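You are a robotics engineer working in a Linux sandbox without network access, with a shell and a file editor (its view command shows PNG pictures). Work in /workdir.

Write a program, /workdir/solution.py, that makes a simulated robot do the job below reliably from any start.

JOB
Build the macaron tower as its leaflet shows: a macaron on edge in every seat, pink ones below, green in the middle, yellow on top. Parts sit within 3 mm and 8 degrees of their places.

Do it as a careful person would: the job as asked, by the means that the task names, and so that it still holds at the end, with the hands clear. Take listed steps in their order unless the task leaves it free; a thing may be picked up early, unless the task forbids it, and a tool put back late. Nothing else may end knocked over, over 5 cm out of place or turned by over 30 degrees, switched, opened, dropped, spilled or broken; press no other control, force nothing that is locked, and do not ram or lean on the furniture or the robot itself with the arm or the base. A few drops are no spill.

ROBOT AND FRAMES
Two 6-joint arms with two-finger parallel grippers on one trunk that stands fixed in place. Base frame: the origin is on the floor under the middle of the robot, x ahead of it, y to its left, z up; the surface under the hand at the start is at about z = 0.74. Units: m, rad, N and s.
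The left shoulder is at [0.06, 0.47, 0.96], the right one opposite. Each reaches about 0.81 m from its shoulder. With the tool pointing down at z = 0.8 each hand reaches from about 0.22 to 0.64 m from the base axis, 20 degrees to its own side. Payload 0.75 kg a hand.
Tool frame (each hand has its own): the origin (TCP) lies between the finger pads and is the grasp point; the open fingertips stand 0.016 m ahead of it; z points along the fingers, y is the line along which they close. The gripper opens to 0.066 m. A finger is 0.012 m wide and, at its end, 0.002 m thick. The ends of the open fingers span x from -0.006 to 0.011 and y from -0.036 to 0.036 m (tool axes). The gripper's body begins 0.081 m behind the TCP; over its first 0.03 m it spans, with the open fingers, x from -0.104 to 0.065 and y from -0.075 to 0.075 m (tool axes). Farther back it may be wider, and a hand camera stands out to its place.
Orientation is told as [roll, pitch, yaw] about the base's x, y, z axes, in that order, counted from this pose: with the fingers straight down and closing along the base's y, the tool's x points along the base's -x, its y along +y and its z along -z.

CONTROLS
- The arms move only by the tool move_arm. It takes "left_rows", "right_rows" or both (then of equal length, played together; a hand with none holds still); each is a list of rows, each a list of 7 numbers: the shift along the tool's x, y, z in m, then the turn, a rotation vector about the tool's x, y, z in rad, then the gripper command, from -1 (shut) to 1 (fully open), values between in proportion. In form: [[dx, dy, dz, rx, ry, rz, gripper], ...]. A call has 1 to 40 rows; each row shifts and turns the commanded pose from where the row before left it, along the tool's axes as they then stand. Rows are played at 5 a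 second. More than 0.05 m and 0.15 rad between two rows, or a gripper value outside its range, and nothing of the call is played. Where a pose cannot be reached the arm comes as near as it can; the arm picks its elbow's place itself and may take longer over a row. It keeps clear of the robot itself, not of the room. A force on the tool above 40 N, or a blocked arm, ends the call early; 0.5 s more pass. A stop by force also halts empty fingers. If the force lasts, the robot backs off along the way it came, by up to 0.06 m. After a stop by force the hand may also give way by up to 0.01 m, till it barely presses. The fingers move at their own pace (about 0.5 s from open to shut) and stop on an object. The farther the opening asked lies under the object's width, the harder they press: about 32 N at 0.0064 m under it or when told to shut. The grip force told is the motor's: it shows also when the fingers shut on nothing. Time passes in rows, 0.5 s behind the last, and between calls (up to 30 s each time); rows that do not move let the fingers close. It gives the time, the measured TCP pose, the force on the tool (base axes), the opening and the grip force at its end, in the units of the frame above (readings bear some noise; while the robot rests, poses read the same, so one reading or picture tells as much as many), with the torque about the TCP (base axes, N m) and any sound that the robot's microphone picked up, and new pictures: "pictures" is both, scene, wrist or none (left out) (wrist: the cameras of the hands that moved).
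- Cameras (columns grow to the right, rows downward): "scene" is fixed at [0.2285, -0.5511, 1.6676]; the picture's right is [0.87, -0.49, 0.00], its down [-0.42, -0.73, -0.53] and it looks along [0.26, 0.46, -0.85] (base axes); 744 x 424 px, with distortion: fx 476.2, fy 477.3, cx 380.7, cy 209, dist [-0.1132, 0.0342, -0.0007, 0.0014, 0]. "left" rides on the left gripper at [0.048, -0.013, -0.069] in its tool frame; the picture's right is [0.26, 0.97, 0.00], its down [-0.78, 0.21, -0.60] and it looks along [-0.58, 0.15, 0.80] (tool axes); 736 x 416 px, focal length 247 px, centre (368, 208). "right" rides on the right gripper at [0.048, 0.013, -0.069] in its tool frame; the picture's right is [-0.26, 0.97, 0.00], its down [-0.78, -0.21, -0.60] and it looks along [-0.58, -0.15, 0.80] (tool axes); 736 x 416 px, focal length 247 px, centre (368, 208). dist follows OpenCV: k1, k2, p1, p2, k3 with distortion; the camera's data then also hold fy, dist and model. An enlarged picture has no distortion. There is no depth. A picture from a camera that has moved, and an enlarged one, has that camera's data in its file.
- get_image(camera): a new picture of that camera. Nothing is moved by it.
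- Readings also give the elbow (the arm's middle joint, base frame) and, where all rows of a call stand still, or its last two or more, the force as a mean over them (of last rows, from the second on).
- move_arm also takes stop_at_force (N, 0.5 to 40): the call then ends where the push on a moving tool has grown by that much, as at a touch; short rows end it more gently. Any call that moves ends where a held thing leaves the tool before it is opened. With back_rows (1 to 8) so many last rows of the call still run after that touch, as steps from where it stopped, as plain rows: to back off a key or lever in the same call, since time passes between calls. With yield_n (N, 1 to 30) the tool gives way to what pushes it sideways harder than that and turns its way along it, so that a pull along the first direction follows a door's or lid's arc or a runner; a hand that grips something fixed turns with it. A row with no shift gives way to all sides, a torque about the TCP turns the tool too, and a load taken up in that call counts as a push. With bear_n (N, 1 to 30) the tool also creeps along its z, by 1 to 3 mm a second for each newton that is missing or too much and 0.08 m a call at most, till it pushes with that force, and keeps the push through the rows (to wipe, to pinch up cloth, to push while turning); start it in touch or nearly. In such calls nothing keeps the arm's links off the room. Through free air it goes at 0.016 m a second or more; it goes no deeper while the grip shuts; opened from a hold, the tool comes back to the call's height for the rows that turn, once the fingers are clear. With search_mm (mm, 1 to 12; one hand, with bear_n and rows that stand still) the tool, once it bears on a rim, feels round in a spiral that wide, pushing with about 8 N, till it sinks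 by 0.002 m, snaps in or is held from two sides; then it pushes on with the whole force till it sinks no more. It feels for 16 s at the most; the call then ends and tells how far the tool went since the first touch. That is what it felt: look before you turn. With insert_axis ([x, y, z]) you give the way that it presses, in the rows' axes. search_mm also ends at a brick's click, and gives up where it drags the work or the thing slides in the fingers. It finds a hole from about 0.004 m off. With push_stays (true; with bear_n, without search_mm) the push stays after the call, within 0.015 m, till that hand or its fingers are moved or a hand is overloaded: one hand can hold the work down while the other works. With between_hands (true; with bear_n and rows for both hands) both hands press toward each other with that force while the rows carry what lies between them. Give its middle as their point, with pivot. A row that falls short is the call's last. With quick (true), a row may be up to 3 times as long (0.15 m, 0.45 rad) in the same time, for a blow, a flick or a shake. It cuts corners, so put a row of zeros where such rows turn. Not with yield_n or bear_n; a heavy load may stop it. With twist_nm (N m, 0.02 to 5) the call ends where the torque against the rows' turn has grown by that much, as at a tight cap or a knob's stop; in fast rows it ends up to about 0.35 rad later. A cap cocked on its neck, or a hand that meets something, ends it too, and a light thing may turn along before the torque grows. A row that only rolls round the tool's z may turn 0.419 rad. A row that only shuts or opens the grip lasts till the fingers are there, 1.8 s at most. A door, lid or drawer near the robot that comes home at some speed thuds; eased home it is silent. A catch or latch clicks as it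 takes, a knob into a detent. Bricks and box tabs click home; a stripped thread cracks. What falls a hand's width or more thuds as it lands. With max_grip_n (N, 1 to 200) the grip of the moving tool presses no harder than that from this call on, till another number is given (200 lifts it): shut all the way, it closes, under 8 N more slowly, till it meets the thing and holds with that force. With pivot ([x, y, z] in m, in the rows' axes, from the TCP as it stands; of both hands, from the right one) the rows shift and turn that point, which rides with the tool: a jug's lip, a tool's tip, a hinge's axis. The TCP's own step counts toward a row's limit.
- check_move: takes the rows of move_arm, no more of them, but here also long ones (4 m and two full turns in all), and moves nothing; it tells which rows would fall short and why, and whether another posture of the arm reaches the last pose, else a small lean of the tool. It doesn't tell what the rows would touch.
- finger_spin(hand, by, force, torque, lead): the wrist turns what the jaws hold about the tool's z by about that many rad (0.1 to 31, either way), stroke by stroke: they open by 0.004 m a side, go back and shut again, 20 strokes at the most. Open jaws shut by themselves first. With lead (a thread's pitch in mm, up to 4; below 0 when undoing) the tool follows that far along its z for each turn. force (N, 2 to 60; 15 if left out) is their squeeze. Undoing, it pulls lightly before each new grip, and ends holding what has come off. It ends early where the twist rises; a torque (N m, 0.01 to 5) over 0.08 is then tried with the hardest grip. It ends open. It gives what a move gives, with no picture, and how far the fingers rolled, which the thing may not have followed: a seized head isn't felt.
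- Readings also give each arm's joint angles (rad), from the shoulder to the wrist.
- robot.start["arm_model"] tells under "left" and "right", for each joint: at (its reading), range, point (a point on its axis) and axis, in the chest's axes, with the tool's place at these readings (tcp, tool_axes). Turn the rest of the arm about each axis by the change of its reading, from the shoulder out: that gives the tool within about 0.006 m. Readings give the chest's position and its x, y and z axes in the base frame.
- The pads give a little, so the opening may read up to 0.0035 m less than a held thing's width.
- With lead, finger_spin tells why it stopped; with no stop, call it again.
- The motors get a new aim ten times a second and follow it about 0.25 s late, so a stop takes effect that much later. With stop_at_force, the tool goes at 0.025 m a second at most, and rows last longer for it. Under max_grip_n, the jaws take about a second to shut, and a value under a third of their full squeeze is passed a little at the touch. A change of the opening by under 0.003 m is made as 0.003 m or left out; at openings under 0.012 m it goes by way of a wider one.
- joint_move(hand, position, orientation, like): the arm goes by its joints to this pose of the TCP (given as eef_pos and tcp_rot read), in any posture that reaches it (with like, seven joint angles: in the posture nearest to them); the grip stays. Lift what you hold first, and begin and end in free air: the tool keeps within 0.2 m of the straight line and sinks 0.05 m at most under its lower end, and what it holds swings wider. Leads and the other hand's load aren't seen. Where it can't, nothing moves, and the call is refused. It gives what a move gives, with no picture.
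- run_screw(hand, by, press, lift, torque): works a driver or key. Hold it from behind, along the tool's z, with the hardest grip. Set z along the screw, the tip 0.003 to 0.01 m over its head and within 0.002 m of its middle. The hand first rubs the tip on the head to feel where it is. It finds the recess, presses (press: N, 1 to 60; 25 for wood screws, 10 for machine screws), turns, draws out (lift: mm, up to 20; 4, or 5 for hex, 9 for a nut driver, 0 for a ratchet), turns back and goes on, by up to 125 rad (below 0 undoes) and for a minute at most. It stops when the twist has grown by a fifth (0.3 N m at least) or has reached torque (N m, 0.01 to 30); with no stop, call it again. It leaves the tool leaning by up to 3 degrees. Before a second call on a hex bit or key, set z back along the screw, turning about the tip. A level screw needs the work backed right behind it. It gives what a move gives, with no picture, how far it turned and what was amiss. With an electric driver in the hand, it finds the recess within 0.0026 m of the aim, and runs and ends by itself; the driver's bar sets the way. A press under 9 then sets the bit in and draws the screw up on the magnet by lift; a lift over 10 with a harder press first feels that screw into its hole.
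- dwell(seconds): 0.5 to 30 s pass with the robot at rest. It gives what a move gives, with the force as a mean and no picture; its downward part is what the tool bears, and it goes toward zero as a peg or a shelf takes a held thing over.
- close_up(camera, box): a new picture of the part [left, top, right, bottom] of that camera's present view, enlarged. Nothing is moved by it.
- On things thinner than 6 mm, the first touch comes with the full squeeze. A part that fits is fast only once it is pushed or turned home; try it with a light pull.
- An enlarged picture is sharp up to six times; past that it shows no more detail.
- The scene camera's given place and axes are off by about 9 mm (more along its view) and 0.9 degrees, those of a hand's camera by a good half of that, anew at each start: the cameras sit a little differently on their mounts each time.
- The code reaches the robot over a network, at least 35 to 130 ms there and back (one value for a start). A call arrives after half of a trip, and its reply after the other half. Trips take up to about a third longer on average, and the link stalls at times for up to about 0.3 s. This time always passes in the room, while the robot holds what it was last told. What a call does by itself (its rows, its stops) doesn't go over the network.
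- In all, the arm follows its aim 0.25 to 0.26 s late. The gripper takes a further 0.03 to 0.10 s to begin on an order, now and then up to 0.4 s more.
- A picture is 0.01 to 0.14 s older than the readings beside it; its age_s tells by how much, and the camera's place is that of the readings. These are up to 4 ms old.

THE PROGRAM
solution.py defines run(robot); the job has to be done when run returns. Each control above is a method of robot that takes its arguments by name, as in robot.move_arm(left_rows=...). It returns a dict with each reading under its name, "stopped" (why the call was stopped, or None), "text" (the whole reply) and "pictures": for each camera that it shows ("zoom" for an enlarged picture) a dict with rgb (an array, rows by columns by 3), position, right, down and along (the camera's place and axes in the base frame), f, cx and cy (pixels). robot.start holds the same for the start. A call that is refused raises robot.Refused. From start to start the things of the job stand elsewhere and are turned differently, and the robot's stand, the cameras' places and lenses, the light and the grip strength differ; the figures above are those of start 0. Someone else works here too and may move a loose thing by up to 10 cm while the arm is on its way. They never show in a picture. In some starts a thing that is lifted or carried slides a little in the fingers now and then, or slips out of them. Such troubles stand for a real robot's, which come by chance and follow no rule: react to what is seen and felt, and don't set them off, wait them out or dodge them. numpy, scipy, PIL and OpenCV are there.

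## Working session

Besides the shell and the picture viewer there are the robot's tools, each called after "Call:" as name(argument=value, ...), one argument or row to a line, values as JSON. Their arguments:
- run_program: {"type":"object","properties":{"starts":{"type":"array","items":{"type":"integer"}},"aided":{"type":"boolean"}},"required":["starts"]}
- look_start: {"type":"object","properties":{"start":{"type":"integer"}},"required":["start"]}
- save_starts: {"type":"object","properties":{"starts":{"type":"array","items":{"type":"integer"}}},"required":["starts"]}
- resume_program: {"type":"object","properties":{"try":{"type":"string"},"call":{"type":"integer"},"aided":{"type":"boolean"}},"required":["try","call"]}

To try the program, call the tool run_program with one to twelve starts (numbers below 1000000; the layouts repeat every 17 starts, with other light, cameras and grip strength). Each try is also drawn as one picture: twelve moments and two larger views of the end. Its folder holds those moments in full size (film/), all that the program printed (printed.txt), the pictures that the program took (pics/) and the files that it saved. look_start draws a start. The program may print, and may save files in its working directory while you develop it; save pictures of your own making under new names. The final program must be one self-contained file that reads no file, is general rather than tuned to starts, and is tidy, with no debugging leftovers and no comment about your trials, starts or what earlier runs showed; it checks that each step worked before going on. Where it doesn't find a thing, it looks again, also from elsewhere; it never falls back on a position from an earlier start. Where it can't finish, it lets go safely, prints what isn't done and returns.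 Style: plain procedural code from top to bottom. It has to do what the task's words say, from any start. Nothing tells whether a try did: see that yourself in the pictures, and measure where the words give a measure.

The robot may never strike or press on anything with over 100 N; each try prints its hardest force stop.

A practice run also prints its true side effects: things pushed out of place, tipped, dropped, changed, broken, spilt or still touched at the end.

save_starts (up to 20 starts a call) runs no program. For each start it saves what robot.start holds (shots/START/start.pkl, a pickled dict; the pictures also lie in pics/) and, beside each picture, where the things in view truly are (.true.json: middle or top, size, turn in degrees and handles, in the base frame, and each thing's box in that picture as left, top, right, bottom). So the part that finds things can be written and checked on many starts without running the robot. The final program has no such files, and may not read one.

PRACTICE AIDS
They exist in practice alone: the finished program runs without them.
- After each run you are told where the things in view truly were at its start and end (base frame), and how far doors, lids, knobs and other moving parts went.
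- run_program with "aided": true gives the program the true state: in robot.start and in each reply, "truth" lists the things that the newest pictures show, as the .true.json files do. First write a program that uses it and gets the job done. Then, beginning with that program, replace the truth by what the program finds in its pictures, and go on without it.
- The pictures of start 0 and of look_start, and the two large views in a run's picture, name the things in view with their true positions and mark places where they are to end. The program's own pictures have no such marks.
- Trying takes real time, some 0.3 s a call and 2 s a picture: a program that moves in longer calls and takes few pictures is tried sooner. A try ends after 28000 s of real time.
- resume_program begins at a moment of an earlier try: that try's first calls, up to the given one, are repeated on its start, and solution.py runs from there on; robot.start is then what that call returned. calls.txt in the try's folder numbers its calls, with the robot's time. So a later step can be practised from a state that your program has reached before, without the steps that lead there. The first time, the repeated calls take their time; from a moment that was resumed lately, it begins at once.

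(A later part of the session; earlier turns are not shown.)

```bash
cd /workdir; rm -f runs/043_start*/v*.pkl runs/043_start*/ck*.pkl; rm -rf runs/043_start*/pics runs/041_start*/pics runs/042_start*/pics; rm -f runs/041_start*/*.pkl; du -sh runs; cp solution.py bak/solution_final_b.py; sed -n 620,1130p solution.py
```

```text
629M	runs


def standing(world):
    """The things that stand upright on the table."""
    return [thing for thing in world['things'] if thing is thing['group'][0] and not thing['fallen']]


def pieces_of(things, skip=(None, None)):
    """The (shape, pose) pairs of things and their macarons, but for the one in the seat (thing, index) that is skipped.

    Macarons in a tier lie too loosely to be measured by."""
    pieces = []
    for thing in things:
        form = MACARON if thing['name'] == 'rack' else blank(MACARON)
        pieces += [(thing['shape'], thing['pose'])]
        pieces += [(form, thing['pose'] @ seat) for k, seat in enumerate(thing['seats'])
                   if thing['filled'][k] and not (thing is skip[0] and k == skip[1])]
    return pieces


def form_of(thing):
    """The shape of a thing's whole group, in the thing's frame."""
    return joined([(piece, inv(thing['pose']) @ T) for piece, T in pieces_of(thing['group'])])


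def move_group(thing, T):
    change = T @ inv(thing['pose'])
    for member in thing['group']:
        member['pose'] = change @ member['pose']


def in_hand(hand):
    """The (shape, pose) pairs of the fingers and of what they hold."""
    tool = tool_now(hand)
    load = [] if hand['held'] is None else [(hand['load'], tool @ hand['held'])]
    return [(finger_shape(hand['opening']), tool), *load]


def calibrate(hand, picture):
    """Finds where the hand's camera truly sits, from the fingers in its picture."""
    view, fingers = {**view_of(picture), 'pose': hand['given']}, finger_shape(hand['opening'])
    shifts = cube(16 * MM, 1 * MM)
    T = pose(shifts[edge_scores(view, edge_maps(view, 3), fingers, np.eye(4), shifts).argmax()])
    T, score = fit(view, fingers, T, [0.005] * 3 + [0.006] * 3)
    hand['mount'] = inv(T) @ hand['given']
    return score > 0.55


def box_around(view, point, radius):
    """The part of a view that shows a ball, in the picture's proportions."""
    size = np.array(view['rgb'].shape[1::-1])
    middle, depth = project(view, point)
    half = size / 2 * np.clip(2 * radius * view['f'] / max(depth, 0.05) / size[1], 1 / 6, 1)
    middle = middle.clip(half, size - half)
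    return np.r_[middle - half, middle + half].round().astype(int).tolist()


def snapshot(hand, point=None, radius=None):
    """A view from the hand's camera; with a point and a radius, enlarged to that ball."""
    robot, side, camera = hand['robot'], hand['side'], tool_now(hand) @ hand['mount']
    if point is None:
        picture = robot.get_image(camera=side)['pictures'][side]
    else:
        part = box_around({**hand['lens'], 'pose': camera}, point, radius)
        picture = robot.close_up(camera=side, box=part)['pictures']['zoom']
    return {**view_of(picture), 'pose': camera}


def locate(view, form, T, reach, yaws, others=(), heights=(-0.006, 0, 0.006), count=2, tilt=0.1):
    """The best fit of a shape near the pose T, and its score; a fit that shows far less of it than T counts less."""
    def shown(P):
        return outline(view, form, P, others)[:, 13].sum() + 1

    starts = search(view, form, T, reach, yaws, others, heights, 3 * MM if reach < 0.05 else 4 * MM, count)
    fits = [fit(view, form, start, [0.02] * 3 + [tilt, tilt, 0.1], others, (6, 4, 2, 0)) for start in starts]
    return best_of((P, score * min(1, 2.5 * shown(P) / shown(T))) for P, score in fits)


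def upright(T, height):
    return pose((T[0, 3], T[1, 3], height)) @ rot_z(yaw_of(T))


def yaws_for(kind, limit=np.pi):
    """Turns up to a limit, close enough for a search of that kind of thing."""
    limit = min(limit, kind['period'] / 2)
    return np.linspace(-limit, limit, 2 * int(np.ceil(limit * kind['radius'] / (15 * MM))) + 1)


def measure(hand, view, thing, others=(), reach=0.018, wider=True):
    """Measures a thing against the hand, and gives the view in the hand's corrected frame, or None.

    A thing that hasn't fallen stands upright at a known height, so any tilt or rise is an error of the readings."""
    tool, known, form, others = tool_now(hand), thing['pose'], form_of(thing), [*in_hand(hand), *others]
    tilt = 0.015 if corrected(hand) else 0.1
    T, score = locate(view, form, known, 0.018, np.array([-5, 0, 5]) * DEG, others, tilt=tilt)
    sure = RACK_WELL_SEEN if thing['name'] == RACK['name'] and not corrected(hand) else WELL_SEEN
    for limit, doubt in ((12 * DEG, 0), (np.pi, 0.1)):
        if wider and (score < sure or (reach > 0.018 and not doubt)):
            P, found = locate(view, form, known, 0.13, yaws_for(thing, limit), others, (-0.008, 0.008), 4)
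            T, score = (P, found) if found > score + doubt else (T, score)
    change = upright(T, 0) @ inv(T)
    change[:3, 3] = tool[:3, 3] - change[:3, :3] @ tool[:3, 3]
    change = np.eye(4) if thing['fallen'] else raised(change, known[2, 3] - (change @ T)[2, 3])
    bias = hand['bias'] @ inv(tool) @ change @ tool
    if score < SEEN or norm(turn_of(bias)) > 12 * DEG or norm(bias[:3, 3]) > 0.025:
        return None
    move_group(thing, change @ T)
    hand['bias'] = bias
    return {**view, 'pose': change @ view['pose']}


def viewpoint(hand, point, height, swing, back):
    """A pose from which the hand's camera shows a point between the open fingers."""
    away = point - hand['shoulder']
    back = max(back, norm(away[:2]) - 0.53)
    return pose((*point[:2], height)) @ rot_z(azimuth_of(away) + swing) @ pose((-back, 0, 0)) @ FINGERS_DOWN


def safe_height(world):
    """A height at which the TCP takes a macaron over everything."""
    return max(thing['pose'][2, 3] + thing['height'] for thing in world['things']) + 0.07


def nearer_first(world, point):
    return sorted(world['hands'], key=lambda hand: norm(point - hand['shoulder']))


def make_room(world, hand):
    """Takes the other arm out of a hand's way."""
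    for other in world['hands']:
        if other is not hand:
            rest(other, safe_height(world))


def hover(hand, world, point, rise=0, swing=0, back=0):
    """Takes a hand to where its camera looks down at a point."""
    height = max(safe_height(world), 0.92) + rise
    make_room(world, hand)
    travel(hand, viewpoint(hand, point, height, swing, back), height)
    if hand['held'] is None and hand['grip'] < 1:
        set_grip(hand, FULL_OPENING)


VIEWPOINTS = ((0.03, 0, 0.03), (0, 0.3, 0.17), (0.04, -0.4, 0.15), (0.06, 0, 0.22))


def inspect(hand, world, thing, enough=lambda view: True):
    """Looks at a thing from some way off, and again from elsewhere till it is seen well enough."""
    for way in VIEWPOINTS:
        hover(hand, world, thing['pose'][:3, 3], *way)
        view = measure(hand, snapshot(hand), thing, reach=0.13)
        if view and enough(view):
            return True
    return False


def overviews(world, middle):
    """Views of the table, each with a function that enlarges it: the scene camera's, then the nearer hand's."""
    robot = world['robot']
    for inward in (65 * DEG, -10 * DEG):
        for hand in world['hands']:
            rest(hand, max(1.0, safe_height(world)), inward)
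        view = view_of(robot.get_image(camera='scene')['pictures']['scene'])
        yield view, lambda point, radius: view_of(
            robot.close_up(camera='scene', box=box_around(view, point, radius))['pictures']['zoom'])
    for aside in (-0.15, 0.15):
        point = middle + (0, aside, 0)
        hand = nearer_first(world, point)[0]
        hover(hand, world, point, 0.12, 0, 0.05)
        yield snapshot(hand), lambda point, radius: snapshot(hand, point, radius)


def spot(world, thing):
    """Searches a thing's whole part of the table for it."""
    form, (middle, reach) = form_of(thing), thing['region']
    for view, enlarge in overviews(world, middle):
        starts = search(view, form, pose(middle), reach, yaws_for(thing), step=5 * MM, count=6)
        fits = [fit(view, form, T, UPRIGHT_SPREAD, scatters=(2, 0)) for T in starts]
        for T, _ in sorted(fits, key=lambda result: -result[1])[:3]:
            zoom = enlarge(raised(T, 0.02)[:3, 3], 1.3 * thing['radius'])
            T, score = locate(zoom, form, T, 0.012, np.array([-6, 0, 6]) * DEG, heights=(0,))
            if score > WELL_SEEN:
                move_group(thing, upright(T, TABLE))
                return True
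    return False


def find(hand, world, thing, enough=lambda view: True):
    """Inspects a thing where it was, and if it isn't there, wherever it is spotted."""
    return inspect(hand, world, thing, enough) or (
        hand['held'] is None and spot(world, thing['group'][0]) and inspect(hand, world, thing, enough))


def read_key(hand, thing):
    """Turns a tier's pose by whole seats till the model's peg lies on the true one; tells whether that is clear."""
    top = pose((0, 0, thing['column']))
    view = snapshot(hand, (thing['pose'] @ top)[:3, 3], 0.03)
    turns = [rot_z(angle) for angle in np.arange(0, 119 * DEG, thing['period'])]
    scores = [fit(view, PEG, thing['pose'] @ top @ turn, [0.001] * 3 + [0.005] * 3, blur=1.5)[1]
              for turn in turns]
    thing['pose'] = thing['pose'] @ turns[np.argmax(scores)]
    return max(scores) > 1.2 * sorted(scores)[-2]


# ---------------------------------------------------------------- seeing macarons

SHELL_POINTS = MACARON_SOLID[abs(MACARON_SOLID[:, 1]) > 7 * MM]
AXES = [rot_z(azimuth) @ rot_x(rise * DEG) for rise, count, span in ((90, 1, 2), (62, 6, 2), (32, 10, 2), (0, 6, 1))
        for azimuth in np.arange(count) * span * np.pi / count]


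def shell_pixels(view, T, others, points=SHELL_POINTS):
    """Rows and columns at which the view shows the shells of a macaron at the pose T."""
    pixels = project(view, apply(T, 0.92 * points))[0]
    shown = in_picture(view, pixels) & ~hidden(apply(T, points), view['pose'][:3, 3], [(MACARON, T), *others])
    return tuple(pixels[shown].round().astype(int).T[::-1])


def cast_of(view):
    """How far each pixel is off the greys and browns: below 0 for pink, above 0 for green and yellow."""
    cast = np.log(cv2.GaussianBlur(view['rgb'].astype(np.float32), (0, 0), 0.8) + 10) @ np.float32([-0.58, 1, -0.42])
    return cast - np.median(cast)


def read_tints(hand, view, rack, tints):
    """Notes the cast and the coolness of the macarons in a full rack; tells whether all are known.

    Glare is left out, and the coolest pixels count, since the table throws a warm light on the others."""
    for k, seat in enumerate(rack['seats']):
        others = in_hand(hand) + pieces_of([rack], (rack, k))
        pixels = shell_pixels(view, rack['pose'] @ seat, others, SHELL_POINTS[SHELL_POINTS[:, 2] > 0])
        colours = view['rgb'][pixels]
        fair = colours.max(1) < 240
        if tints[k] is None and len(colours) > 40 and fair.sum() > 7:
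            coolness = np.log(colours[fair] + 10.0) @ [-1, 0.6, 0.4]
            tints[k] = np.median(cast_of(view)[pixels][fair]), np.percentile(coolness, 90)
    return None not in tints


def colour_map(view, colour):
    """How much each pixel has the cast of that colour, from 0 to 1."""
    return np.clip((-10 if colour == 'pink' else 10) * cast_of(view) - 0.4, 0, 1)


def colour_share(view, colour, T, others):
    """How much of a macaron at the pose T has that colour; glare hardly counts, and a hidden one has none."""
    pixels = shell_pixels(view, T, others)
    weights = np.where(view['rgb'][pixels].max(1) < 245, 1, 0.15)
    return np.average(colour_map(view, colour)[pixels], weights=weights) if len(weights) > 25 else 0


def freedom(slack, reach=(0.005, 0.005, 0.005)):
    """The spread for the fit of a macaron, which looks the same however it is turned about its axis."""
    return [*reach, slack, 1e-4, slack]


def fit_macaron(view, colour, starts, shifts, others, spread, possible=lambda T, others: True):
    """The best fit of a macaron that lies shifted from one of the start poses, and its score.

    A fit counts less where it lacks the colour, or where most of it would be hidden or outside the picture."""
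    blur = np.clip(1.5 * MM * view['f'] / norm((starts[0] - view['pose'])[:3, 3]), 1, 6)
    maps = edge_maps(view, blur) + edge_maps({'rgb': np.dstack([30 * colour_map(view, colour)] * 3)}, blur)
    scores = np.array([edge_scores(view, maps, LONE_MACARON, T, shifts, others) for T in starts])
    fits = [(starts[0], 0)]
    for k in np.argsort(-scores.max(1))[:12]:
        start = pose(shifts[scores[k].argmax()]) @ starts[k]
        T, score = fit(view, LONE_MACARON, start, spread, others, (8, 4, 2, 0))
        if possible(T, others):
            whole = len(outline(view, LONE_MACARON, T, margin=-np.inf)) + 1
            shown = len(outline(view, LONE_MACARON, T, others)) / whole
            fits.append((T, score * min(1, colour_share(view, colour, T, others) / 0.7) * min(1, shown / 0.6)))
    return best_of(fits)


def see_held(hand, view, around):
    """Measures how the macaron lies between the fingers, which keep it in their middle, unless other things hide it."""
    tool, others = tool_now(hand), in_hand(hand)[:1] + around
    start = tool @ pose((0, -hand['held'][1, 3], 0)) @ hand['held']
    if len(outline(view, LONE_MACARON, start, others)) < 0.87 * len(outline(view, LONE_MACARON, start, others[:1])):
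        return
    spread = freedom(0.06, np.where(abs(hand['held'][1, :3]) > 0.8, 0.0005, 0.004))
    T, score = fit(view, LONE_MACARON, start, spread, others, (10, 6, 3, 0))
    if score < 0.66:
        shifts = cube(18 * MM, 2 * MM)
        shifts = shifts[shifts[:, 1] == 0] @ tool[:3, :3].T
        starts = [start @ rot_x(a) @ rot_z(b) for a in (0, -0.3, 0.3) for b in (0, -0.3, 0.3)]
        T, score = best_of([(T, score + 0.03), fit_macaron(view, hand['colour'], starts, shifts, others, spread)])
    if score > 0.45:
        hand['held'] = inv(tool) @ T


def lies_flat(T):
    return abs(T[2, 1]) > 0.9999


def facing(camera, T):
    """How nearly a camera sees a macaron face on, from 0 to 1; then its outline hardly tells its tilt."""
    ray = (T - camera)[:3, 3]
    return abs(T[:3, 1] @ ray) / norm(ray)


def see_stray(hand, world, stray, tilts=(0,)):
    """Measures a stray macaron against the hand, and gives the view; one that isn't seen counts as missing again."""
    nearest = min(standing(world), key=lambda thing: norm((thing['pose'] - stray['pose'])[:2, 3]) - thing['radius'])
    before, view = nearest['pose'], snapshot(hand)
    near = norm((before - stray['pose'])[:2, 3]) < nearest['radius'] + 0.06
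    if near and not corrected(hand) and measure(hand, view, nearest, wider=False):
        stray['pose'] = nearest['pose'] @ inv(before) @ stray['pose']
    if not stray['filled'][0]:
        return view
    view, known = snapshot(hand, stray['pose'][:3, 3], 0.06), stray['pose']
    others = in_hand(hand) + pieces_of(nearest['group'])
    starts = [known @ rot_x(a) @ rot_z(b) for a in tilts for b in tilts]
    spread = freedom(1e-4 if lies_flat(known) or facing(view['pose'], known) > 0.85 else 0.05 + max(tilts) / 2)
    T, score = best_of([fit_macaron(view, stray['filled'][0], starts, cube(reach, reach / 8), others, spread)
                        for reach in (8 * MM, 24 * MM)])
    if score < 0.35:
        stray['filled'][0] = None
        return None
    stray['pose'] = T
    return view


def study(hand, world, stray):
    """Measures the tilt of a stray macaron from the side that shows it best; tells whether it is still there."""
    known = stray['pose']
    if lies_flat(known):
        return True
    swing = min((-1, 0, 1), key=lambda swing: abs(
        facing(viewpoint(hand, known[:3, 3], 0.92, swing, 0.17) @ hand['mount'], known) - 0.4) + 0.1 * abs(swing))
    hover(hand, world, known[:3, 3], 0, swing, 0.17)
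    return see_stray(hand, world, stray, (0, -0.3, 0.3)) is not None


def sits_well(hand, view, thing, index, colour, leeway=1):
    """Whether a macaron of that colour is in its place in a seat; its distance from the camera counts less."""
    place, others = thing['pose'] @ thing['seats'][index], in_hand(hand) + pieces_of(thing['group'], (thing, index))
    T, score = fit(view, LONE_MACARON, place, freedom(0.08, [0.003] * 3), others, (6, 3, 0))
    shift, ray = (T - place)[:3, 3], (T - view['pose'])[:3, 3]
    shift -= 0.65 * ray * (shift @ ray) / (ray @ ray)
    share = colour_share(view, colour, T, others)
    there = score > (0.5 if share > 0.5 else 0.67)
    return there and norm(shift) < 3 * MM * leeway and norm(turn_of(inv(place) @ T)) < 8 * DEG * leeway


def count_seats(hand, view, tier, shares):
    """Notes how well each seat of a tier shows its macaron's colour; tells whether all do."""
    for k, seat in enumerate(tier['seats']):
        others = in_hand(hand) + pieces_of(tier['group'], (tier, k))
        shares[k] = max(shares[k], colour_share(view, tier['filled'][k], tier['pose'] @ seat, others))
    return min(shares) > 0.6


def odd_patches(hand, world, colour, point):
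    """Directions from the hand's camera to patches of a colour, near a point, for which no known macaron accounts."""
    view = snapshot(hand)
    patches = colour_map(view, colour)
    for thing in sorted(standing(world), key=lambda thing: -norm(thing['pose'][:3, 3] - point)):
        near = norm((thing['pose'][:3, 3] - point)[:2]) < thing['radius'] + 0.2
        seen = near and measure(hand, view, thing, wider=False)
        view = seen or view
        for member in thing['group']:
            for seat, held in zip(member['seats'], member['filled']):
                pixels, depth = project(view, apply(member['pose'] @ seat, MACARON_SOLID * (1.1 if seen else 2)))
                if held and depth.min() > 0.02:
                    cv2.fillConvexPoly(patches, cv2.convexHull(pixels.round().astype(np.int32)), 0)
    patches, eye, rays = cv2.GaussianBlur(patches, (0, 0), 4), view['pose'][:3, 3], []
    while patches.max() > 0.5 and len(rays) < 4:
        row, column = np.unravel_index(patches.argmax(), patches.shape)
        part = cv2.connectedComponents(np.uint8(patches > 0.8 * patches.max()))[1]
        rows, columns = np.nonzero(part == part[row, column])
        middle = np.array([columns.mean(), rows.mean()])
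        patches[cv2.dilate(np.uint8(part == part[row, column]), np.ones((13, 13))) > 0] = 0
        ray = view['pose'][:3, :3] @ np.r_[(middle - view['centre']) / view['f'], 1]
        if ray[2] < 0 and norm((eye + ray * (TABLE - eye[2]) / ray[2] - point)[:2]) < 0.22:
            rays.append(ray / -ray[2])
    return rays


def clearances(T, pieces):
    """How far a macaron at the pose T is from the (shape, pose) pairs and from the table."""
    points = apply(T, np.vstack([MACARON_SOLID, 0.6 * MACARON_SOLID, np.zeros(3)]))
    return gaps(points, pieces).min(), points[:, 2].min() - TABLE


def at_rest(T, pieces):
    """Whether a macaron can lie at the pose T: on something, and at most pushing other macarons a little aside."""
    fixed = [(form, P) for form, P in pieces if form['hulls'] is not MACARON['hulls']]
    apart = all(norm((P - T)[:3, 3]) > 24 * MM for form, P in pieces if form['hulls'] is MACARON['hulls'])
    things, table = clearances(T, pieces)
    stable = things < 6 * MM or (table < 12 * MM and (lies_flat(T) or abs(T[2, 1]) < 0.3))
    return stable and apart and things > -9 * MM and table > -12 * MM and clearances(T, fixed)[0] > -4.5 * MM


def stray_along(hand, world, colour, ray):
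    """The pose of a macaron that lies in a direction from the hand's camera, or None, and the view of it."""
    eye, pieces = (tool_now(hand) @ hand['mount'])[:3, 3], pieces_of(world['things'])
    places = np.array([eye + ray * (eye[2] - z) for z in np.arange(TABLE + 0.012, safe_height(world) - 0.03, 0.012)])
    room = np.minimum(gaps(places, pieces), places[:, 2] - TABLE)
    places = places[(room > 0) & (room < 0.028)]
    if not len(places):
        return None, None
    view = snapshot(hand, places[0], 0.08)
    others = in_hand(hand) + [(form, T) for form, T in pieces if norm(places - T[:3, 3]).min() < 0.16]
    shifts = cube(18 * MM, 3 * MM)
    shifts = shifts[abs(shifts @ ray / norm(ray)) < 4 * MM]
    lying, leaning = ([pose(place) @ axis for place in places for axis in axes] for axes in (AXES[:1], AXES))
    flat, flat_score = fit_macaron(view, colour, lying, shifts, others, freedom(1e-4), at_rest)
    T, score = fit_macaron(view, colour, leaning, shifts, others, freedom(0.25), at_rest)
    if flat_score > 0.87 * score and clearances(flat, others)[1] < 10 * MM:
        T, score = flat, flat_score
    things, table = clearances(T, others)
    return (None if score < 0.53 else T if things < 6 * MM else pose(ray * table) @ T), view


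def find_macaron(world, tier, colour):
    """Searches the table for a macaron that is missing, outward from where it was last."""
    points = [np.array([x, y, TABLE]) for x in (0.27, 0.45, 0.63) for y in np.arange(-0.5, 0.51, 0.2)]
    last, known = np.r_[world['last place'][:2], TABLE], [(thing, thing['pose']) for thing in standing(world)]
    for point in [last] + sorted(points, key=lambda point: norm(point - last)):
        for thing, T in known:
            move_group(thing, T)
        hand = nearer_first(world, point)[0]
        hover(hand, world, point, 0.04, 0, 0.02)
        for ray in odd_patches(hand, world, colour, point):
            T, view = stray_along(hand, world, colour, ray)
            if T is None or any(norm(T[:3, 3] - place) < 0.03 for place in world['out of reach']):
                continue
            for thing in (tier, *world['racks']):
                for k, seat in enumerate(thing['seats']):
                    near = not thing['filled'][k] and norm((thing['pose'] @ seat - T)[:3, 3]) < 12 * MM
                    if near and sits_well(hand, view, thing, k, colour):
                        thing['filled'][k] = colour
                        return True
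            world['things'].append(new_thing(STRAY, T, colour))
            return True
    return False


# ---------------------------------------------------------------- reaching for things

TOO_HARD = 2.6
STAND = blank(shape([box((-100, 205), (-600, 600), (700, 828))], 1))


def cheapest(options, *costs):
    """The option with the least sum of the costs, and that sum; a later cost is only worked out where it may decide."""
    queue = [(0, 0, k) for k in range(len(options))]
    while queue:
        total, done, k = heapq.heappop(queue)
        if done == len(costs):
            return options[k], total
        heapq.heappush(queue, (total + costs[done](*options[k]), done + 1, k))
    return None, np.inf


def trespass(world, T, points):
    """How far points of the hand reach in among the other kits, which stand a hand's width right of the racks."""
    x, y, z = apply(T, points).T
    border = np.clip(T[1, 3] - 0.03, world['right rack'] - 0.19, world['right rack'] - 0.115)
    return max(0, np.min([x - 0.39, border - y, TABLE + 0.1 - z], axis=0).max())


def crowding(world, T, opening, obstacles):
    """How near the hand comes to the table or an obstacle, on the scale of strain; farther back it needs more room."""
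    form, obstacles = hand_shape(opening), [(STAND, np.eye(4)), *obstacles]
    own = form['edges'][:, :3]
    theirs = np.vstack([apply(inv(T) @ P, piece['edges'][::2, :3]) for piece, P in obstacles])
    placed = apply(T, own)
    room = np.r_[np.minimum(gaps(placed, obstacles), placed[:, 2] - TABLE), gaps(theirs, [(form, np.eye(4))])]
    depth = np.clip(-np.r_[own[:, 2], theirs[:, 2]], 0, 0.15)
    least = (room - 0.08 * depth).min() / MM
    return 0.5 * np.exp(-0.4 * least) + 0.4 * max(0, -least) + 0.1 * trespass(world, T, own) / MM


def far_from(world, T):
    """The pose at a safe height from which the tool comes to T along its own axis."""
    return T @ pose((0, 0, max(0, safe_height(world) - T[2, 3]) / min(T[2, 2], -0.6)))


def creep(hand, T, tolerance):
    """A short move among things; tells whether nothing held the tool back."""
    return glide(hand, T) and norm((tool_now(hand) - T)[:3, 3]) < tolerance


def home_in(hand, world, thing, goal, back, in_order=lambda view: True):
    """Brings the tool to the pose goal() at a thing; the last part comes from the side back of it.

    That part only begins when a new look bears out that the tool is lined up for it."""
    planned, blocks = goal(), 0
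    if not travel(hand, far_from(world, pose(2 * back) @ planned), safe_height(world)):
        return False
    for attempt in range(10):
        view = see_stray(hand, world, thing) if is_stray(thing) else measure(hand, snapshot(hand), thing)
        if view and hand['held'] is not None:
            see_held(hand, view, pieces_of(thing['group']))
        change, end = inv(planned) @ goal(), goal()
        shifted = norm(change[:3, 3]) > 0.035 or norm(turn_of(change)) > 25 * DEG
        if not view or shifted or not in_order(view) or blocks == 2:
            return False
        start = pose(back) @ end
        miss, askew = (tool_now(hand) - start)[:3, 3], norm(turn_of(inv(start) @ tool_now(hand)))
        leeway = 1 + attempt / 3
        miss -= 0.6 * back * (miss @ back) / (back @ back)
        if attempt == 0:
            moved = follow(hand, [joints_to(hand, pose(share * back) @ end) for share in (2, 1.3)], 0.12)
        elif attempt == 1 or norm(miss) > leeway * MM or askew > (1 + leeway) * DEG:
            moved = line_up(hand, start, end)
        elif creep(hand, pose(0.45 * back) @ end, 6 * MM) and creep(hand, end, 4.5 * MM):
            return norm((tool_now(hand) - end)[:3, 3]) < 2.5 * MM or hand['held'] is not None or glide(hand, end)
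        else:
```

```bash
cd /workdir; sed -n 1130,1640p solution.py
```

```text
        else:
            moved, blocks = glide(hand, pose(1.3 * back) @ end), blocks + 1
        if not moved:
            return False
    return False


def grab(hand, load, held, width, force):
    """Shuts the fingers on a shape that lies at the pose held in the tool frame; tells whether they have it."""
    before = hand['opening']
    set_grip(hand, 0, force)
    if abs(hand['opening'] - width) > 3.5 * MM:
        set_grip(hand, before)
        return False
    hand.update(load=load, held=held, taken=hand['read'])
    return True


def touch_down(hand):
    """Lowers what the hand holds in short steps, till something holds it back."""
    start = tool_now(hand)
    for depth in np.arange(2, 17, 2) * MM:
        glide(hand, raised(start, -depth), learn=False)
        if tool_now(hand)[2, 3] > start[2, 3] - depth + 2 * MM:
            return


def let_go(hand, opening):
    hand['held'] = None
    set_grip(hand, opening)


def set_down(hand):
    """Lowers what the hand holds onto the place under it from which it was taken, and leaves it there."""
    glide(hand, raised(hand['taken'] @ hand['bias'], 0.016))
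    touch_down(hand)
    let_go(hand, hand['opening'] + 14 * MM)
    back_off(hand, UP, (0.015, 0.04))


def put_back(hand, world):
    """Takes what a hand still holds back to where it came from."""
    if holds(hand):
        travel(hand, raised(hand['taken'], 0.03), safe_height(world) + 0.02, 0.15)
        line_up(hand, raised(hand['taken'], 0.025), hand['taken'])
        set_down(hand)


# ---------------------------------------------------------------- moving macarons

SOFT_GRIP = 3.5
# A hold has the tool's pose in the macaron's frame, its width, and the openings on the way to it and on letting it go.
# One that is taken at a slant rights a leaning macaron as the fingers shut.
HOLDS = [{'tool': FINGERS_DOWN @ pose((-4 * MM, 0, -17.5 * MM)), 'slant': slant,
          'width': 23 * MM, 'before': (37 + 20 * abs(slant)) * MM, 'after': 29 * MM, 'penalty': 3 * abs(slant)}
         for slant in np.array([0, -15, 15, -25, 25]) * DEG]
HOLDS += [{'tool': rot_x(tilt) @ rot_z(90 * DEG) @ FINGERS_DOWN @ pose((-4 * MM, 0, -11 * MM)), 'slant': 0,
           'width': 41 * MM, 'before': 51 * MM, 'after': 47 * MM, 'penalty': 0.5}
          for tilt in np.arange(-75, 91, 15) * DEG]
# The turns that leave a macaron as it is.
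TURNS = [rot_z(flip) @ rot_y(spin) for flip in (0, np.pi) for spin in np.arange(0, 360, 10) * DEG]


def way_out(thing, index, T):
    """The direction in which the tool at the pose T leaves a seat."""
    up = UP if is_stray(thing) else (thing['pose'] @ thing['seats'][index])[:3, 2]
    up = up - T[:3, 1] * (up @ T[:3, 1])
    return up / norm(up)


def best_turn(hand, world, thing, index, tool, opening):
    """The turn of the macaron in a seat that suits the arm, its camera and the room that there is, and its cost."""
    seat = thing['seats'][index]
    obstacles = pieces_of(world['things'], (thing, index))
    crown = apply(thing['pose'] @ seat, [(x * MM, 0, 0) for x in (-10, 0, 10)]) + 15 * MM * UP

    def effort(_, T):
        near = pose(0.044 * way_out(thing, index, T)) @ T
        return max(strain(hand, T), strain(hand, near)) + 0.1 * strain(hand, far_from(world, near))

    options = [(turn, thing['pose'] @ seat @ turn @ tool) for turn in TURNS]
    option, cost = cheapest([(turn, T) for turn, T in options if T[2, 2] < -np.cos(56 * DEG)],
                            lambda _, T: 0.5 * np.arccos(min(1, -T[2, 2])) ** 2 + T[2, 1] ** 2,
                            effort, lambda _, T: hidden(crown, (T @ hand['mount'])[:3, 3], obstacles).mean(),
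                            lambda _, T: crowding(world, T, opening, obstacles))
    return (option[0], cost) if cost < TOO_HARD else (None, np.inf)


def best_grasp(hand, world, thing, index, hold):
    """The tool's best pose for taking a hold of the macaron in a seat, in the thing's frame, and its cost."""
    tool = rot_x(hold['slant']) @ hold['tool']
    turn, cost = best_turn(hand, world, thing, index, tool, hold['before'])
    return None if turn is None else thing['seats'][index] @ turn @ tool, cost


def free_spots(world, height, turns):
    """The roomiest places between the racks, with a macaron at that height over them and turned in those ways."""
    right, left = sorted(rack['pose'][1, 3] for rack in world['racks'])
    points = np.array([(x, y, TABLE + height) for x in np.arange(0.3, 0.61, 0.05) for y in np.linspace(right, left, 9)])
    room = gaps(points, pieces_of(world['things']), 0.09)
    return [new_thing(STRAY, pose(points[k]) @ turn)
            for k in np.argsort(0.05 * points[:, 0] - room)[:4] if room[k] > 0.04 for turn in turns]


def place_of(thing, index):
    return (thing['pose'] @ thing['seats'][index])[:3, 3]


def failures(world, place, hold):
    """A cost that grows each time that a hold comes to nothing at a place."""
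    return 0.5 * sum(tried is hold and norm(where - place) < 0.025 for where, tried in world['failed'])


def best_target(hand, world, tier, hold, detour):
    """The best (thing, index, penalty) for a macaron in that hold, and its cost.

    That is an empty seat on the hand's side that keeps the tier balanced, or another; or else a place from which
    it can be gripped anew."""
    arms = np.array([(tier['pose'] @ seat - tier['pose'])[:2, 3] for seat in tier['seats']])
    load = arms[[bool(colour) for colour in tier['filled']]].sum(0)
    empty = sorted((k for k, colour in enumerate(tier['filled']) if not colour),
                   key=lambda k: norm(load + arms[k]) - hand['sign'] * arms[k, 1])
    targets = [(tier, k, 0 if k == empty[0] else 0.5) for k in empty]
    for rack in world['racks']:
        taken = np.array([seat[:3, 3] for seat, colour in zip(SLOTS, rack['filled']) if colour]).reshape(-1, 3)
        targets += [(rack, k, detour + 0.2 * (norm(taken - seat[:3, 3]) < 0.05).sum())
                    for k, seat in enumerate(SLOTS) if not rack['filled'][k]]
    targets += [(spot, 0, detour + 0.6) for spot in free_spots(world, 22 * MM, [rot_z(k * 30 * DEG) for k in range(6)])]
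    targets += [(spot, 0, 2 * detour + 2) for spot in free_spots(world, 14 * MM, [rot_x(90 * DEG)])]

    def next_grip(thing, k, _):
        if thing is tier or lies_flat(thing['pose']):
            return 0
        return min(best_grasp(other, world, thing, k, HOLDS[0])[1] for other in world['hands'])

    return cheapest(targets, lambda thing, k, penalty: penalty + failures(world, place_of(thing, k), hold),
                    lambda thing, k, _: best_turn(hand, world, thing, k, hold['tool'], hold['after'])[1], next_grip)


def take(hand, world, thing, index, hold):
    """Lifts a macaron out of its seat; tells whether the fingers got there.

    One that isn't in its seat counts as missing, and one that slides to the fingertips is set down again."""
    def in_its_seat(view):
        if not (is_stray(thing) or sits_well(hand, view, thing, index, thing['filled'][index], 2)):
            thing['filled'][index] = None
        return thing['filled'][index]

    grasp = best_grasp(hand, world, thing, index, hold)[0]
    up = way_out(thing, index, thing['pose'] @ grasp)
    set_grip(hand, hold['before'])
    if not home_in(hand, world, thing, lambda: thing['pose'] @ grasp, 0.022 * up, in_its_seat):
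        return False
    hand['colour'], thing['filled'][index] = thing['filled'][index], None
    grab(hand, MACARON, inv(hold['tool']), hold['width'], SOFT_GRIP)
    gripped = hand['opening']
    back_off(hand, up, (0.012, 0.03))
    if holds(hand) and hand['opening'] < gripped - 1.5 * MM:
        set_down(hand)
    return True


def put(hand, world, thing, index, hold):
    """Sets the held macaron into a seat, and notes it there if it sits well; tells whether it was let go."""
    turn = best_turn(hand, world, thing, index, hold['tool'], hold['after'])[0]
    place = thing['seats'][index] @ turn
    up = way_out(thing, index, thing['pose'] @ place @ hold['tool'])

    def goal():
        deeper = (inv(hold['tool']) - hand['held'])[2, 3]
        return pose(up * np.clip(deeper, 3 * MM, 6 * MM)) @ thing['pose'] @ place @ inv(hand['held'])

    if not home_in(hand, world, thing, goal, 0.021 * up):
        return False
    if is_stray(thing):
        touch_down(hand)
    let_go(hand, hold['after'])
    back_off(hand, up, (0.012, 0.035))
    if not is_stray(thing):
        thing['filled'][index] = hand['colour']
        view = measure(hand, snapshot(hand), thing)
        if not (view and sits_well(hand, view, thing, index, hand['colour'])):
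            thing['filled'][index] = None
    return True


def move_macaron(world, tier, source, index, tries):
    """Moves a macaron to the tier, or to where it can be gripped better; tells whether there is a way to try."""
    detour = (0.8 if is_stray(source) else 1.6) + 0.3 * tries
    place = place_of(source, index)
    nearer = nearer_first(world, place)[0]
    if is_stray(source) and not study(nearer, world, source):
        return True
    (hand, hold), cost = cheapest(
        [(hand, hold) for hand in world['hands'] for hold in HOLDS if is_stray(source) or not hold['slant']],
        lambda hand, hold: hold['penalty'] + 0.3 * (hand is not nearer) + failures(world, place, hold),
        lambda hand, hold: best_grasp(hand, world, source, index, hold)[1],
        lambda hand, hold: best_target(hand, world, tier, hold, detour)[1])
    if cost == np.inf:
        if is_stray(source):
            world['out of reach'].append(source['pose'][:3, 3])
            source['filled'][0] = None
        return is_stray(source)
    make_room(world, hand)
    arrived = take(hand, world, source, index, hold)
    if not holds(hand):
        world['failed'].append((place, hold))
    if not (arrived or is_stray(source) or find(hand, world, source)):
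        return False
    for _ in range(4):
        if not holds(hand):
            break
        (thing, k, _), cost = best_target(hand, world, tier, hold, detour)
        place = place_of(thing, k)
        if cost == np.inf or put(hand, world, thing, k, hold):
            break
        world['failed'].append((place, hold))
        if holds(hand) and not is_stray(thing):
            find(hand, world, thing)
    put_back(hand, world)
    world['last place'] = tool_now(hand)[:3, 3] + 0.03 * tool_now(hand)[:3, 2]
    return True


def recount(world, tier):
    """Looks at all seats of a filled tier, and notes those as empty that don't show their macaron."""
    hand, shares = nearer_first(world, tier['pose'][:3, 3])[0], [0] * len(tier['seats'])
    inspect(hand, world, tier, lambda view: count_seats(hand, view, tier, shares))
    tier['filled'] = [colour if share > 0.3 else None for colour, share in zip(tier['filled'], shares)]
    world['last place'] = tier['pose'][:3, 3]


def fill(world, tier, colour):
    """Fills the seats of a tier with the macarons of a colour; one that is missing is searched for and comes first."""
    tries, counted = 0, False
    while tries < 12:
        world['things'] = [thing for thing in world['things'] if not is_stray(thing) or thing['filled'][0]]
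        racks = sorted(world['racks'], key=lambda rack: -rack['filled'].count(colour))
        sources = [(thing, k) for thing in [*filter(is_stray, world['things']), *racks]
                   for k, held in enumerate(thing['filled']) if held == colour]
        empty = tier['filled'].count(None)
        if not empty and counted:
            return True
        if not empty:
            recount(world, tier)
            counted = True
        elif len(sources) < empty:
            if not find_macaron(world, tier, colour):
                return False
        else:
            if not (keep_base_near(world) and move_macaron(world, tier, *sources[0], tries)):
                return False
            tries = 0 if tier['filled'].count(None) < empty else tries + 1
    return False


# ---------------------------------------------------------------- moving the base and the tiers

COLUMN_WIDTH, SEAT_LENGTH, WIDE_OPENING, FIRM_GRIP = 28 * MM, 40 * MM, 54 * MM, 25
COLUMN_REACH = 0.73


def column_grasps(hand, thing):
    """The width of a thing's column, and (tool pose in the thing's frame, penalty) pairs for gripping it."""
    facing = azimuth_of(thing['pose'][:3, 3] - hand['shoulder']) - yaw_of(thing['pose'])
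    return COLUMN_WIDTH, [(pose((0, 0, thing['column'] - 10 * MM)) @ rot_z(facing + swing) @ rot_y(-tilt) @ FINGERS_DOWN
                           @ pose((-4 * MM, 0, -2 * MM)), 0.3 * tilt ** 2 + 0.1 * swing ** 2)
                          for tilt in np.arange(0, 66, 5) * DEG for swing in np.arange(-60, 61, 15) * DEG]


def seat_grasps(tier):
    """The same for gripping an empty seat by its ends, from outside."""
    return SEAT_LENGTH, [(pose((*1.07 * seat[:2, 3], 13 * MM)) @ rot_z(azimuth_of(-seat[:2, 3]) + swing) @ rot_y(-tilt)
                          @ FINGERS_DOWN @ pose((-4 * MM, 0, -16 * MM)), 0.3 * tilt ** 2 + 8 * swing ** 2)
                         for seat in tier['seats'] for tilt in np.arange(0, 56, 5) * DEG for swing in (-0.2, 0, 0.2)]


def grip_firmly(hand, world, thing, width, grasps, ends):
    """Takes the grasp that best gets a thing to one of the end poses; gives that pose's number, or None."""
    obstacles, others = pieces_of(world['things']), pieces_of(other for other in world['things'] if other is not thing)
    (grasp, _, number), cost = cheapest(
        [(grasp, penalty, k) for grasp, penalty in grasps for k in range(len(ends))], lambda grasp, penalty, k: penalty,
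        lambda grasp, _, k: max(strain(hand, raised(T @ grasp, rise))
                                for T in (thing['pose'], ends[k]) for rise in (0, 0.04)),
        lambda grasp, _, k: crowding(world, thing['pose'] @ grasp, WIDE_OPENING, obstacles),
        lambda grasp, _, k: crowding(world, ends[k] @ grasp, WIDE_OPENING, others))
    set_grip(hand, WIDE_OPENING)
    back = -0.028 * (thing['pose'] @ grasp)[:3, 2]
    if cost > TOO_HARD or not home_in(hand, world, thing, lambda: thing['pose'] @ grasp, back):
        return None
    if grab(hand, thing['shape'], inv(tool_now(hand)) @ thing['pose'], width, FIRM_GRIP):
        return number
    leave(hand)
    return None


def leave(hand):
    """Stops pushing, opens the fingers and draws them back."""
    glide(hand, tool_now(hand), learn=False)
    let_go(hand, WIDE_OPENING)
    back_off(hand, -tool_now(hand)[:3, 2], (0.02, 0.06))


def slide(hand, world, thing, width, grasps, way):
    """Slides a thing over the table by the shift that way() gives."""
    if grip_firmly(hand, world, thing, width, grasps, [pose(way()) @ thing['pose']]) is None:
        return
    start, shift = tool_now(hand), way()
    path = [joints_to(hand, pose(t * shift) @ start) for t in np.linspace(0, 1, int(norm(shift) / 0.04) + 2)[1:]]
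    follow(hand, path, 0.03, learn=False)
    move_group(thing, pose((tool_now(hand) - start)[:3, 3] * [1, 1, 0]) @ thing['pose'])
    leave(hand)


def building_place(world):
    """The place nearest to both shoulders to which the base can slide without touching anything."""
    base = world['base']
    start = base['pose'][:3, 3]
    around = np.vstack([apply(thing['pose'], MACARON_SOLID if is_stray(thing) else thing['shape']['edges'][:, :3])
                        for thing in world['things'] if thing is not base])[:, :2]
    least = min(base['radius'] + 0.02, norm(around - start[:2]).min() - 2 * MM)

    def free(place):
        return all(norm(around - (start + t * (place - start))[:2]).min() > least for t in np.linspace(0, 1, 20))

    places = [start] + [np.array([x, y, TABLE]) for x in np.arange(0.33, 0.7, 0.01) for y in np.arange(-0.2, 0.2, 0.01)]
    places.sort(key=lambda place: max(norm(place - hand['shoulder']) for hand in world['hands']))
    return next(place for place in places if free(place))


def keep_base_near(world):
    """Slides the base, which is too heavy to lift, to where the hands reach all seats; tells whether it is seen."""
    base = world['base']
    if len(base['group']) > 1 or norm(base['pose'][:3, 3] - world['site']) < 0.045:
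        return True
    hand = nearer_first(world, base['pose'][:3, 3])[0]
    for attempt in range(4):
        if not find(hand, world, base):
            return False
        if attempt == 3 or norm(building_place(world) - base['pose'][:3, 3]) < 0.04:
            break
        slide(hand, world, base, *column_grasps(hand, base), lambda: building_place(world) - base['pose'][:3, 3])
    world['site'] = base['pose'][:3, 3].copy()
    return True


def watch(eye, hand, below, tier, expected):
    """Measures from the other hand how a tier stands over the one below; gives its pose, or None."""
    carrier = (hand_shape(hand['opening']), tool_now(hand))
    view = snapshot(eye, raised(below['pose'], 0.03)[:3, 3], 0.11)
    view = measure(eye, view, below, [carrier, (tier['shape'], expected)], wider=False)
    if not view:
        return None
    others = [carrier, *in_hand(eye)]
    yaws, heights = np.array([-6, 0, 6]) * DEG, (-0.009, -0.003, 0.003, 0.009)
    T, score = locate(view, tier['shape'], expected, 0.021, yaws, others, heights)
    return T if score > SEEN else None


def lower_onto_peg(hand, eye, tier, below, key):
    """Lines the carried tier up over the peg and lowers it; tells whether it is home."""
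    def offset():
        T = watch(eye, hand, below, tier, tool_now(hand) @ hand['held']) if holds(hand) else None
        if T is not None:
            hand['held'] = inv(tool_now(hand)) @ T
            return inv(below['pose'] @ key) @ T

    for _ in range(12):
        off = offset()
        if off is None:
            return False
        end = below['pose'] @ key @ inv(hand['held'])
        if not line_up(hand, raised(end, 0.016), end, 0.7 * MM):
            return False
        if norm(off[:3, 3] - 0.016 * UP) > 4 * MM or norm(turn_of(off)) > 2 * DEG:
            continue
        for heights, engaged in (((0.012, 0.006), 9.5 * MM), ((-0.002,), 5 * MM)):
            off = offset() if all(glide(hand, raised(end, height), learn=height > 0.01) for height in heights) else None
            if off is None:
                return False
            if off[2, 3] > engaged or norm(off[:2, 3]) > 3 * MM:
                break
        else:
            return True
        glide(hand, raised(end, 0.02))
    return False


def carry_tier(hand, eye, world, tier, below, key, swing):
    """Carries the gripped tier onto the peg, while the other hand's camera watches; tells whether it is home."""
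    point = below['pose'][:3, 3]
    back_off(hand, UP, (0.015, 0.04))
    travel(eye, viewpoint(eye, point, point[2] + 0.17, swing, 0.25), safe_height(world))
    set_grip(eye, FULL_OPENING)
    return (holds(hand) and measure(eye, snapshot(eye, point + 0.03 * UP, 0.16), below, reach=0.13)
            and travel(hand, raised(below['pose'] @ key, 0.035) @ inv(hand['held']), safe_height(world) + 0.02, 0.15)
            and lower_onto_peg(hand, eye, tier, below, key))


def stack(world, tier, below):
    """Sets a tier onto the peg of the one below; if its column is too far off, it is first pulled nearer by a seat."""
    keys = [pose((0, 0, below['column'])) @ rot_z(k * 120 * DEG) for k in range(3)]
    if not keep_base_near(world):
        return False
    for attempt, swing in enumerate((0, 0, 0, 0.35, -0.35, 0.2, -0.2)):
        hand, eye = nearer_first(world, tier['pose'][:3, 3])
        if not ((tier['fallen'] or find(hand, world, below, lambda view: read_key(hand, below)))
                and find(hand, world, tier, lambda view: tier['name'] == TOP['name'] or read_key(hand, tier))):
            return False
        away = (tier['pose'][:3, 3] - hand['shoulder']) * [1, 1, 0]
        if norm(away) > COLUMN_REACH and attempt < 3:
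            slide(hand, world, tier, *seat_grasps(tier), lambda: -0.045 * away / norm(away))
            continue
        number = grip_firmly(hand, world, tier, *column_grasps(hand, tier), [below['pose'] @ key for key in keys])
        if number is None:
            continue
        if not carry_tier(hand, eye, world, tier, below, keys[number], swing):
            put_back(hand, world)
            continue
        leave(hand)
        rest(hand, safe_height(world) + 0.07)
        T = watch(eye, hand, below, tier, below['pose'] @ keys[number])
        tier.update(pose=below['pose'] @ keys[number] if T is None else T, fallen=True)
        off = inv(below['pose'] @ keys[number]) @ tier['pose']
        if T is not None and norm(off[:3, 3]) < 2.5 * MM and norm(turn_of(off)) < 4 * DEG:
            tier.update(pose=below['pose'] @ keys[number], fallen=False, group=below['group'])
            below['group'].append(tier)
            return True
    return False


# ---------------------------------------------------------------- the job

def new_world(robot):
    """The hands and the things, each with the part of the table on which it is searched for."""
    things = []
    for kind, x, y, reach in ((RACK, 0.5, 0.28, 0.28), (RACK, 0.5, -0.28, 0.28), (BASE, 0.55, 0, 0.28),
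                              (MIDDLE, 0.6, 0, 0.49), (TOP, 0.6, 0, 0.49)):
        things.append(new_thing(kind, pose((x, y, TABLE)), 'unknown' if kind is RACK else None))
        things[-1]['region'] = np.array([x, y, TABLE]), reach
    return {'robot': robot, 'hands': [new_hand(robot, side) for side in ('left', 'right')], 'things': things,
            'racks': things[:2], 'base': things[2], 'middle': things[3], 'top': things[4], 'site': np.zeros(3),
            'out of reach': [], 'failed': []}


def ready_hand(hand):
    """Calibrates a hand's camera, if need be again before another background."""
    robot, side = hand['robot'], hand['side']
    for inward in np.array([10, 40, -10, 65]) * DEG:
        if calibrate(hand, robot.get_image(camera=side)['pictures'][side]):
            return True
        rest(hand, 1.0, inward)
    return False


def find_parts(world):
    found = all(spot(world, thing) for thing in world['things'])
    world['right rack'] = world['racks'][1]['pose'][1, 3]
    return found


def sort_colours(world):
    """Tells the macarons' colours apart; the pink ones of each rack set the balance of its camera."""
    tints = [[None] * len(SLOTS) for _ in world['racks']]
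    for hand, rack, noted in zip(world['hands'], world['racks'], tints):
        if not find(hand, world, rack, lambda view: read_tints(hand, view, rack, noted)):
            return False
    cast, coolness = np.moveaxis(tints, 2, 0)
    pink = cast < np.median(cast)
    coolness = coolness - (coolness * pink).sum(1, keepdims=True) / pink.sum(1, keepdims=True).clip(1)
    yellow = ~pink & (coolness <= np.sort(coolness[~pink])[len(TOP['seats']) - 1])
    for rack, colours in zip(world['racks'], np.where(pink, 'pink', np.where(yellow, 'yellow', 'green'))):
        rack['filled'] = colours.tolist()
    return True


def build(world):
    """Takes the leaflet's steps in their order; gives the names of those that aren't done."""
    steps = [('calibrating the cameras', lambda: all(ready_hand(hand) for hand in world['hands'])),
             ('finding the parts', lambda: find_parts(world)),
             ('sorting the macarons', lambda: sort_colours(world)),
             ('the base', lambda: keep_base_near(world)),
             ('the pink macarons', lambda: fill(world, world['base'], 'pink')),
             ('the middle tier', lambda: stack(world, world['middle'], world['base'])),
             ('the green macarons', lambda: fill(world, world['middle'], 'green')),
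             ('the top tier', lambda: stack(world, world['top'], world['middle'])),
             ('the yellow macarons', lambda: fill(world, world['top'], 'yellow'))]
    for number, (name, step) in enumerate(steps):
        try:
            done = step()
        except world['robot'].Refused as refusal:
            print('A call was refused:', refusal)
            done = False
        if not done:
            return [name for name, _ in steps[number:]]
    return []


def finish(world, left_over):
    for hand in world['hands']:
        put_back(hand, world)
        rest(hand, safe_height(world))
    print('Not done: ' + ', '.join(left_over) + '.' if left_over else 'The tower is built.')


def run(robot):
    world = new_world(robot)
    finish(world, build(world))
```

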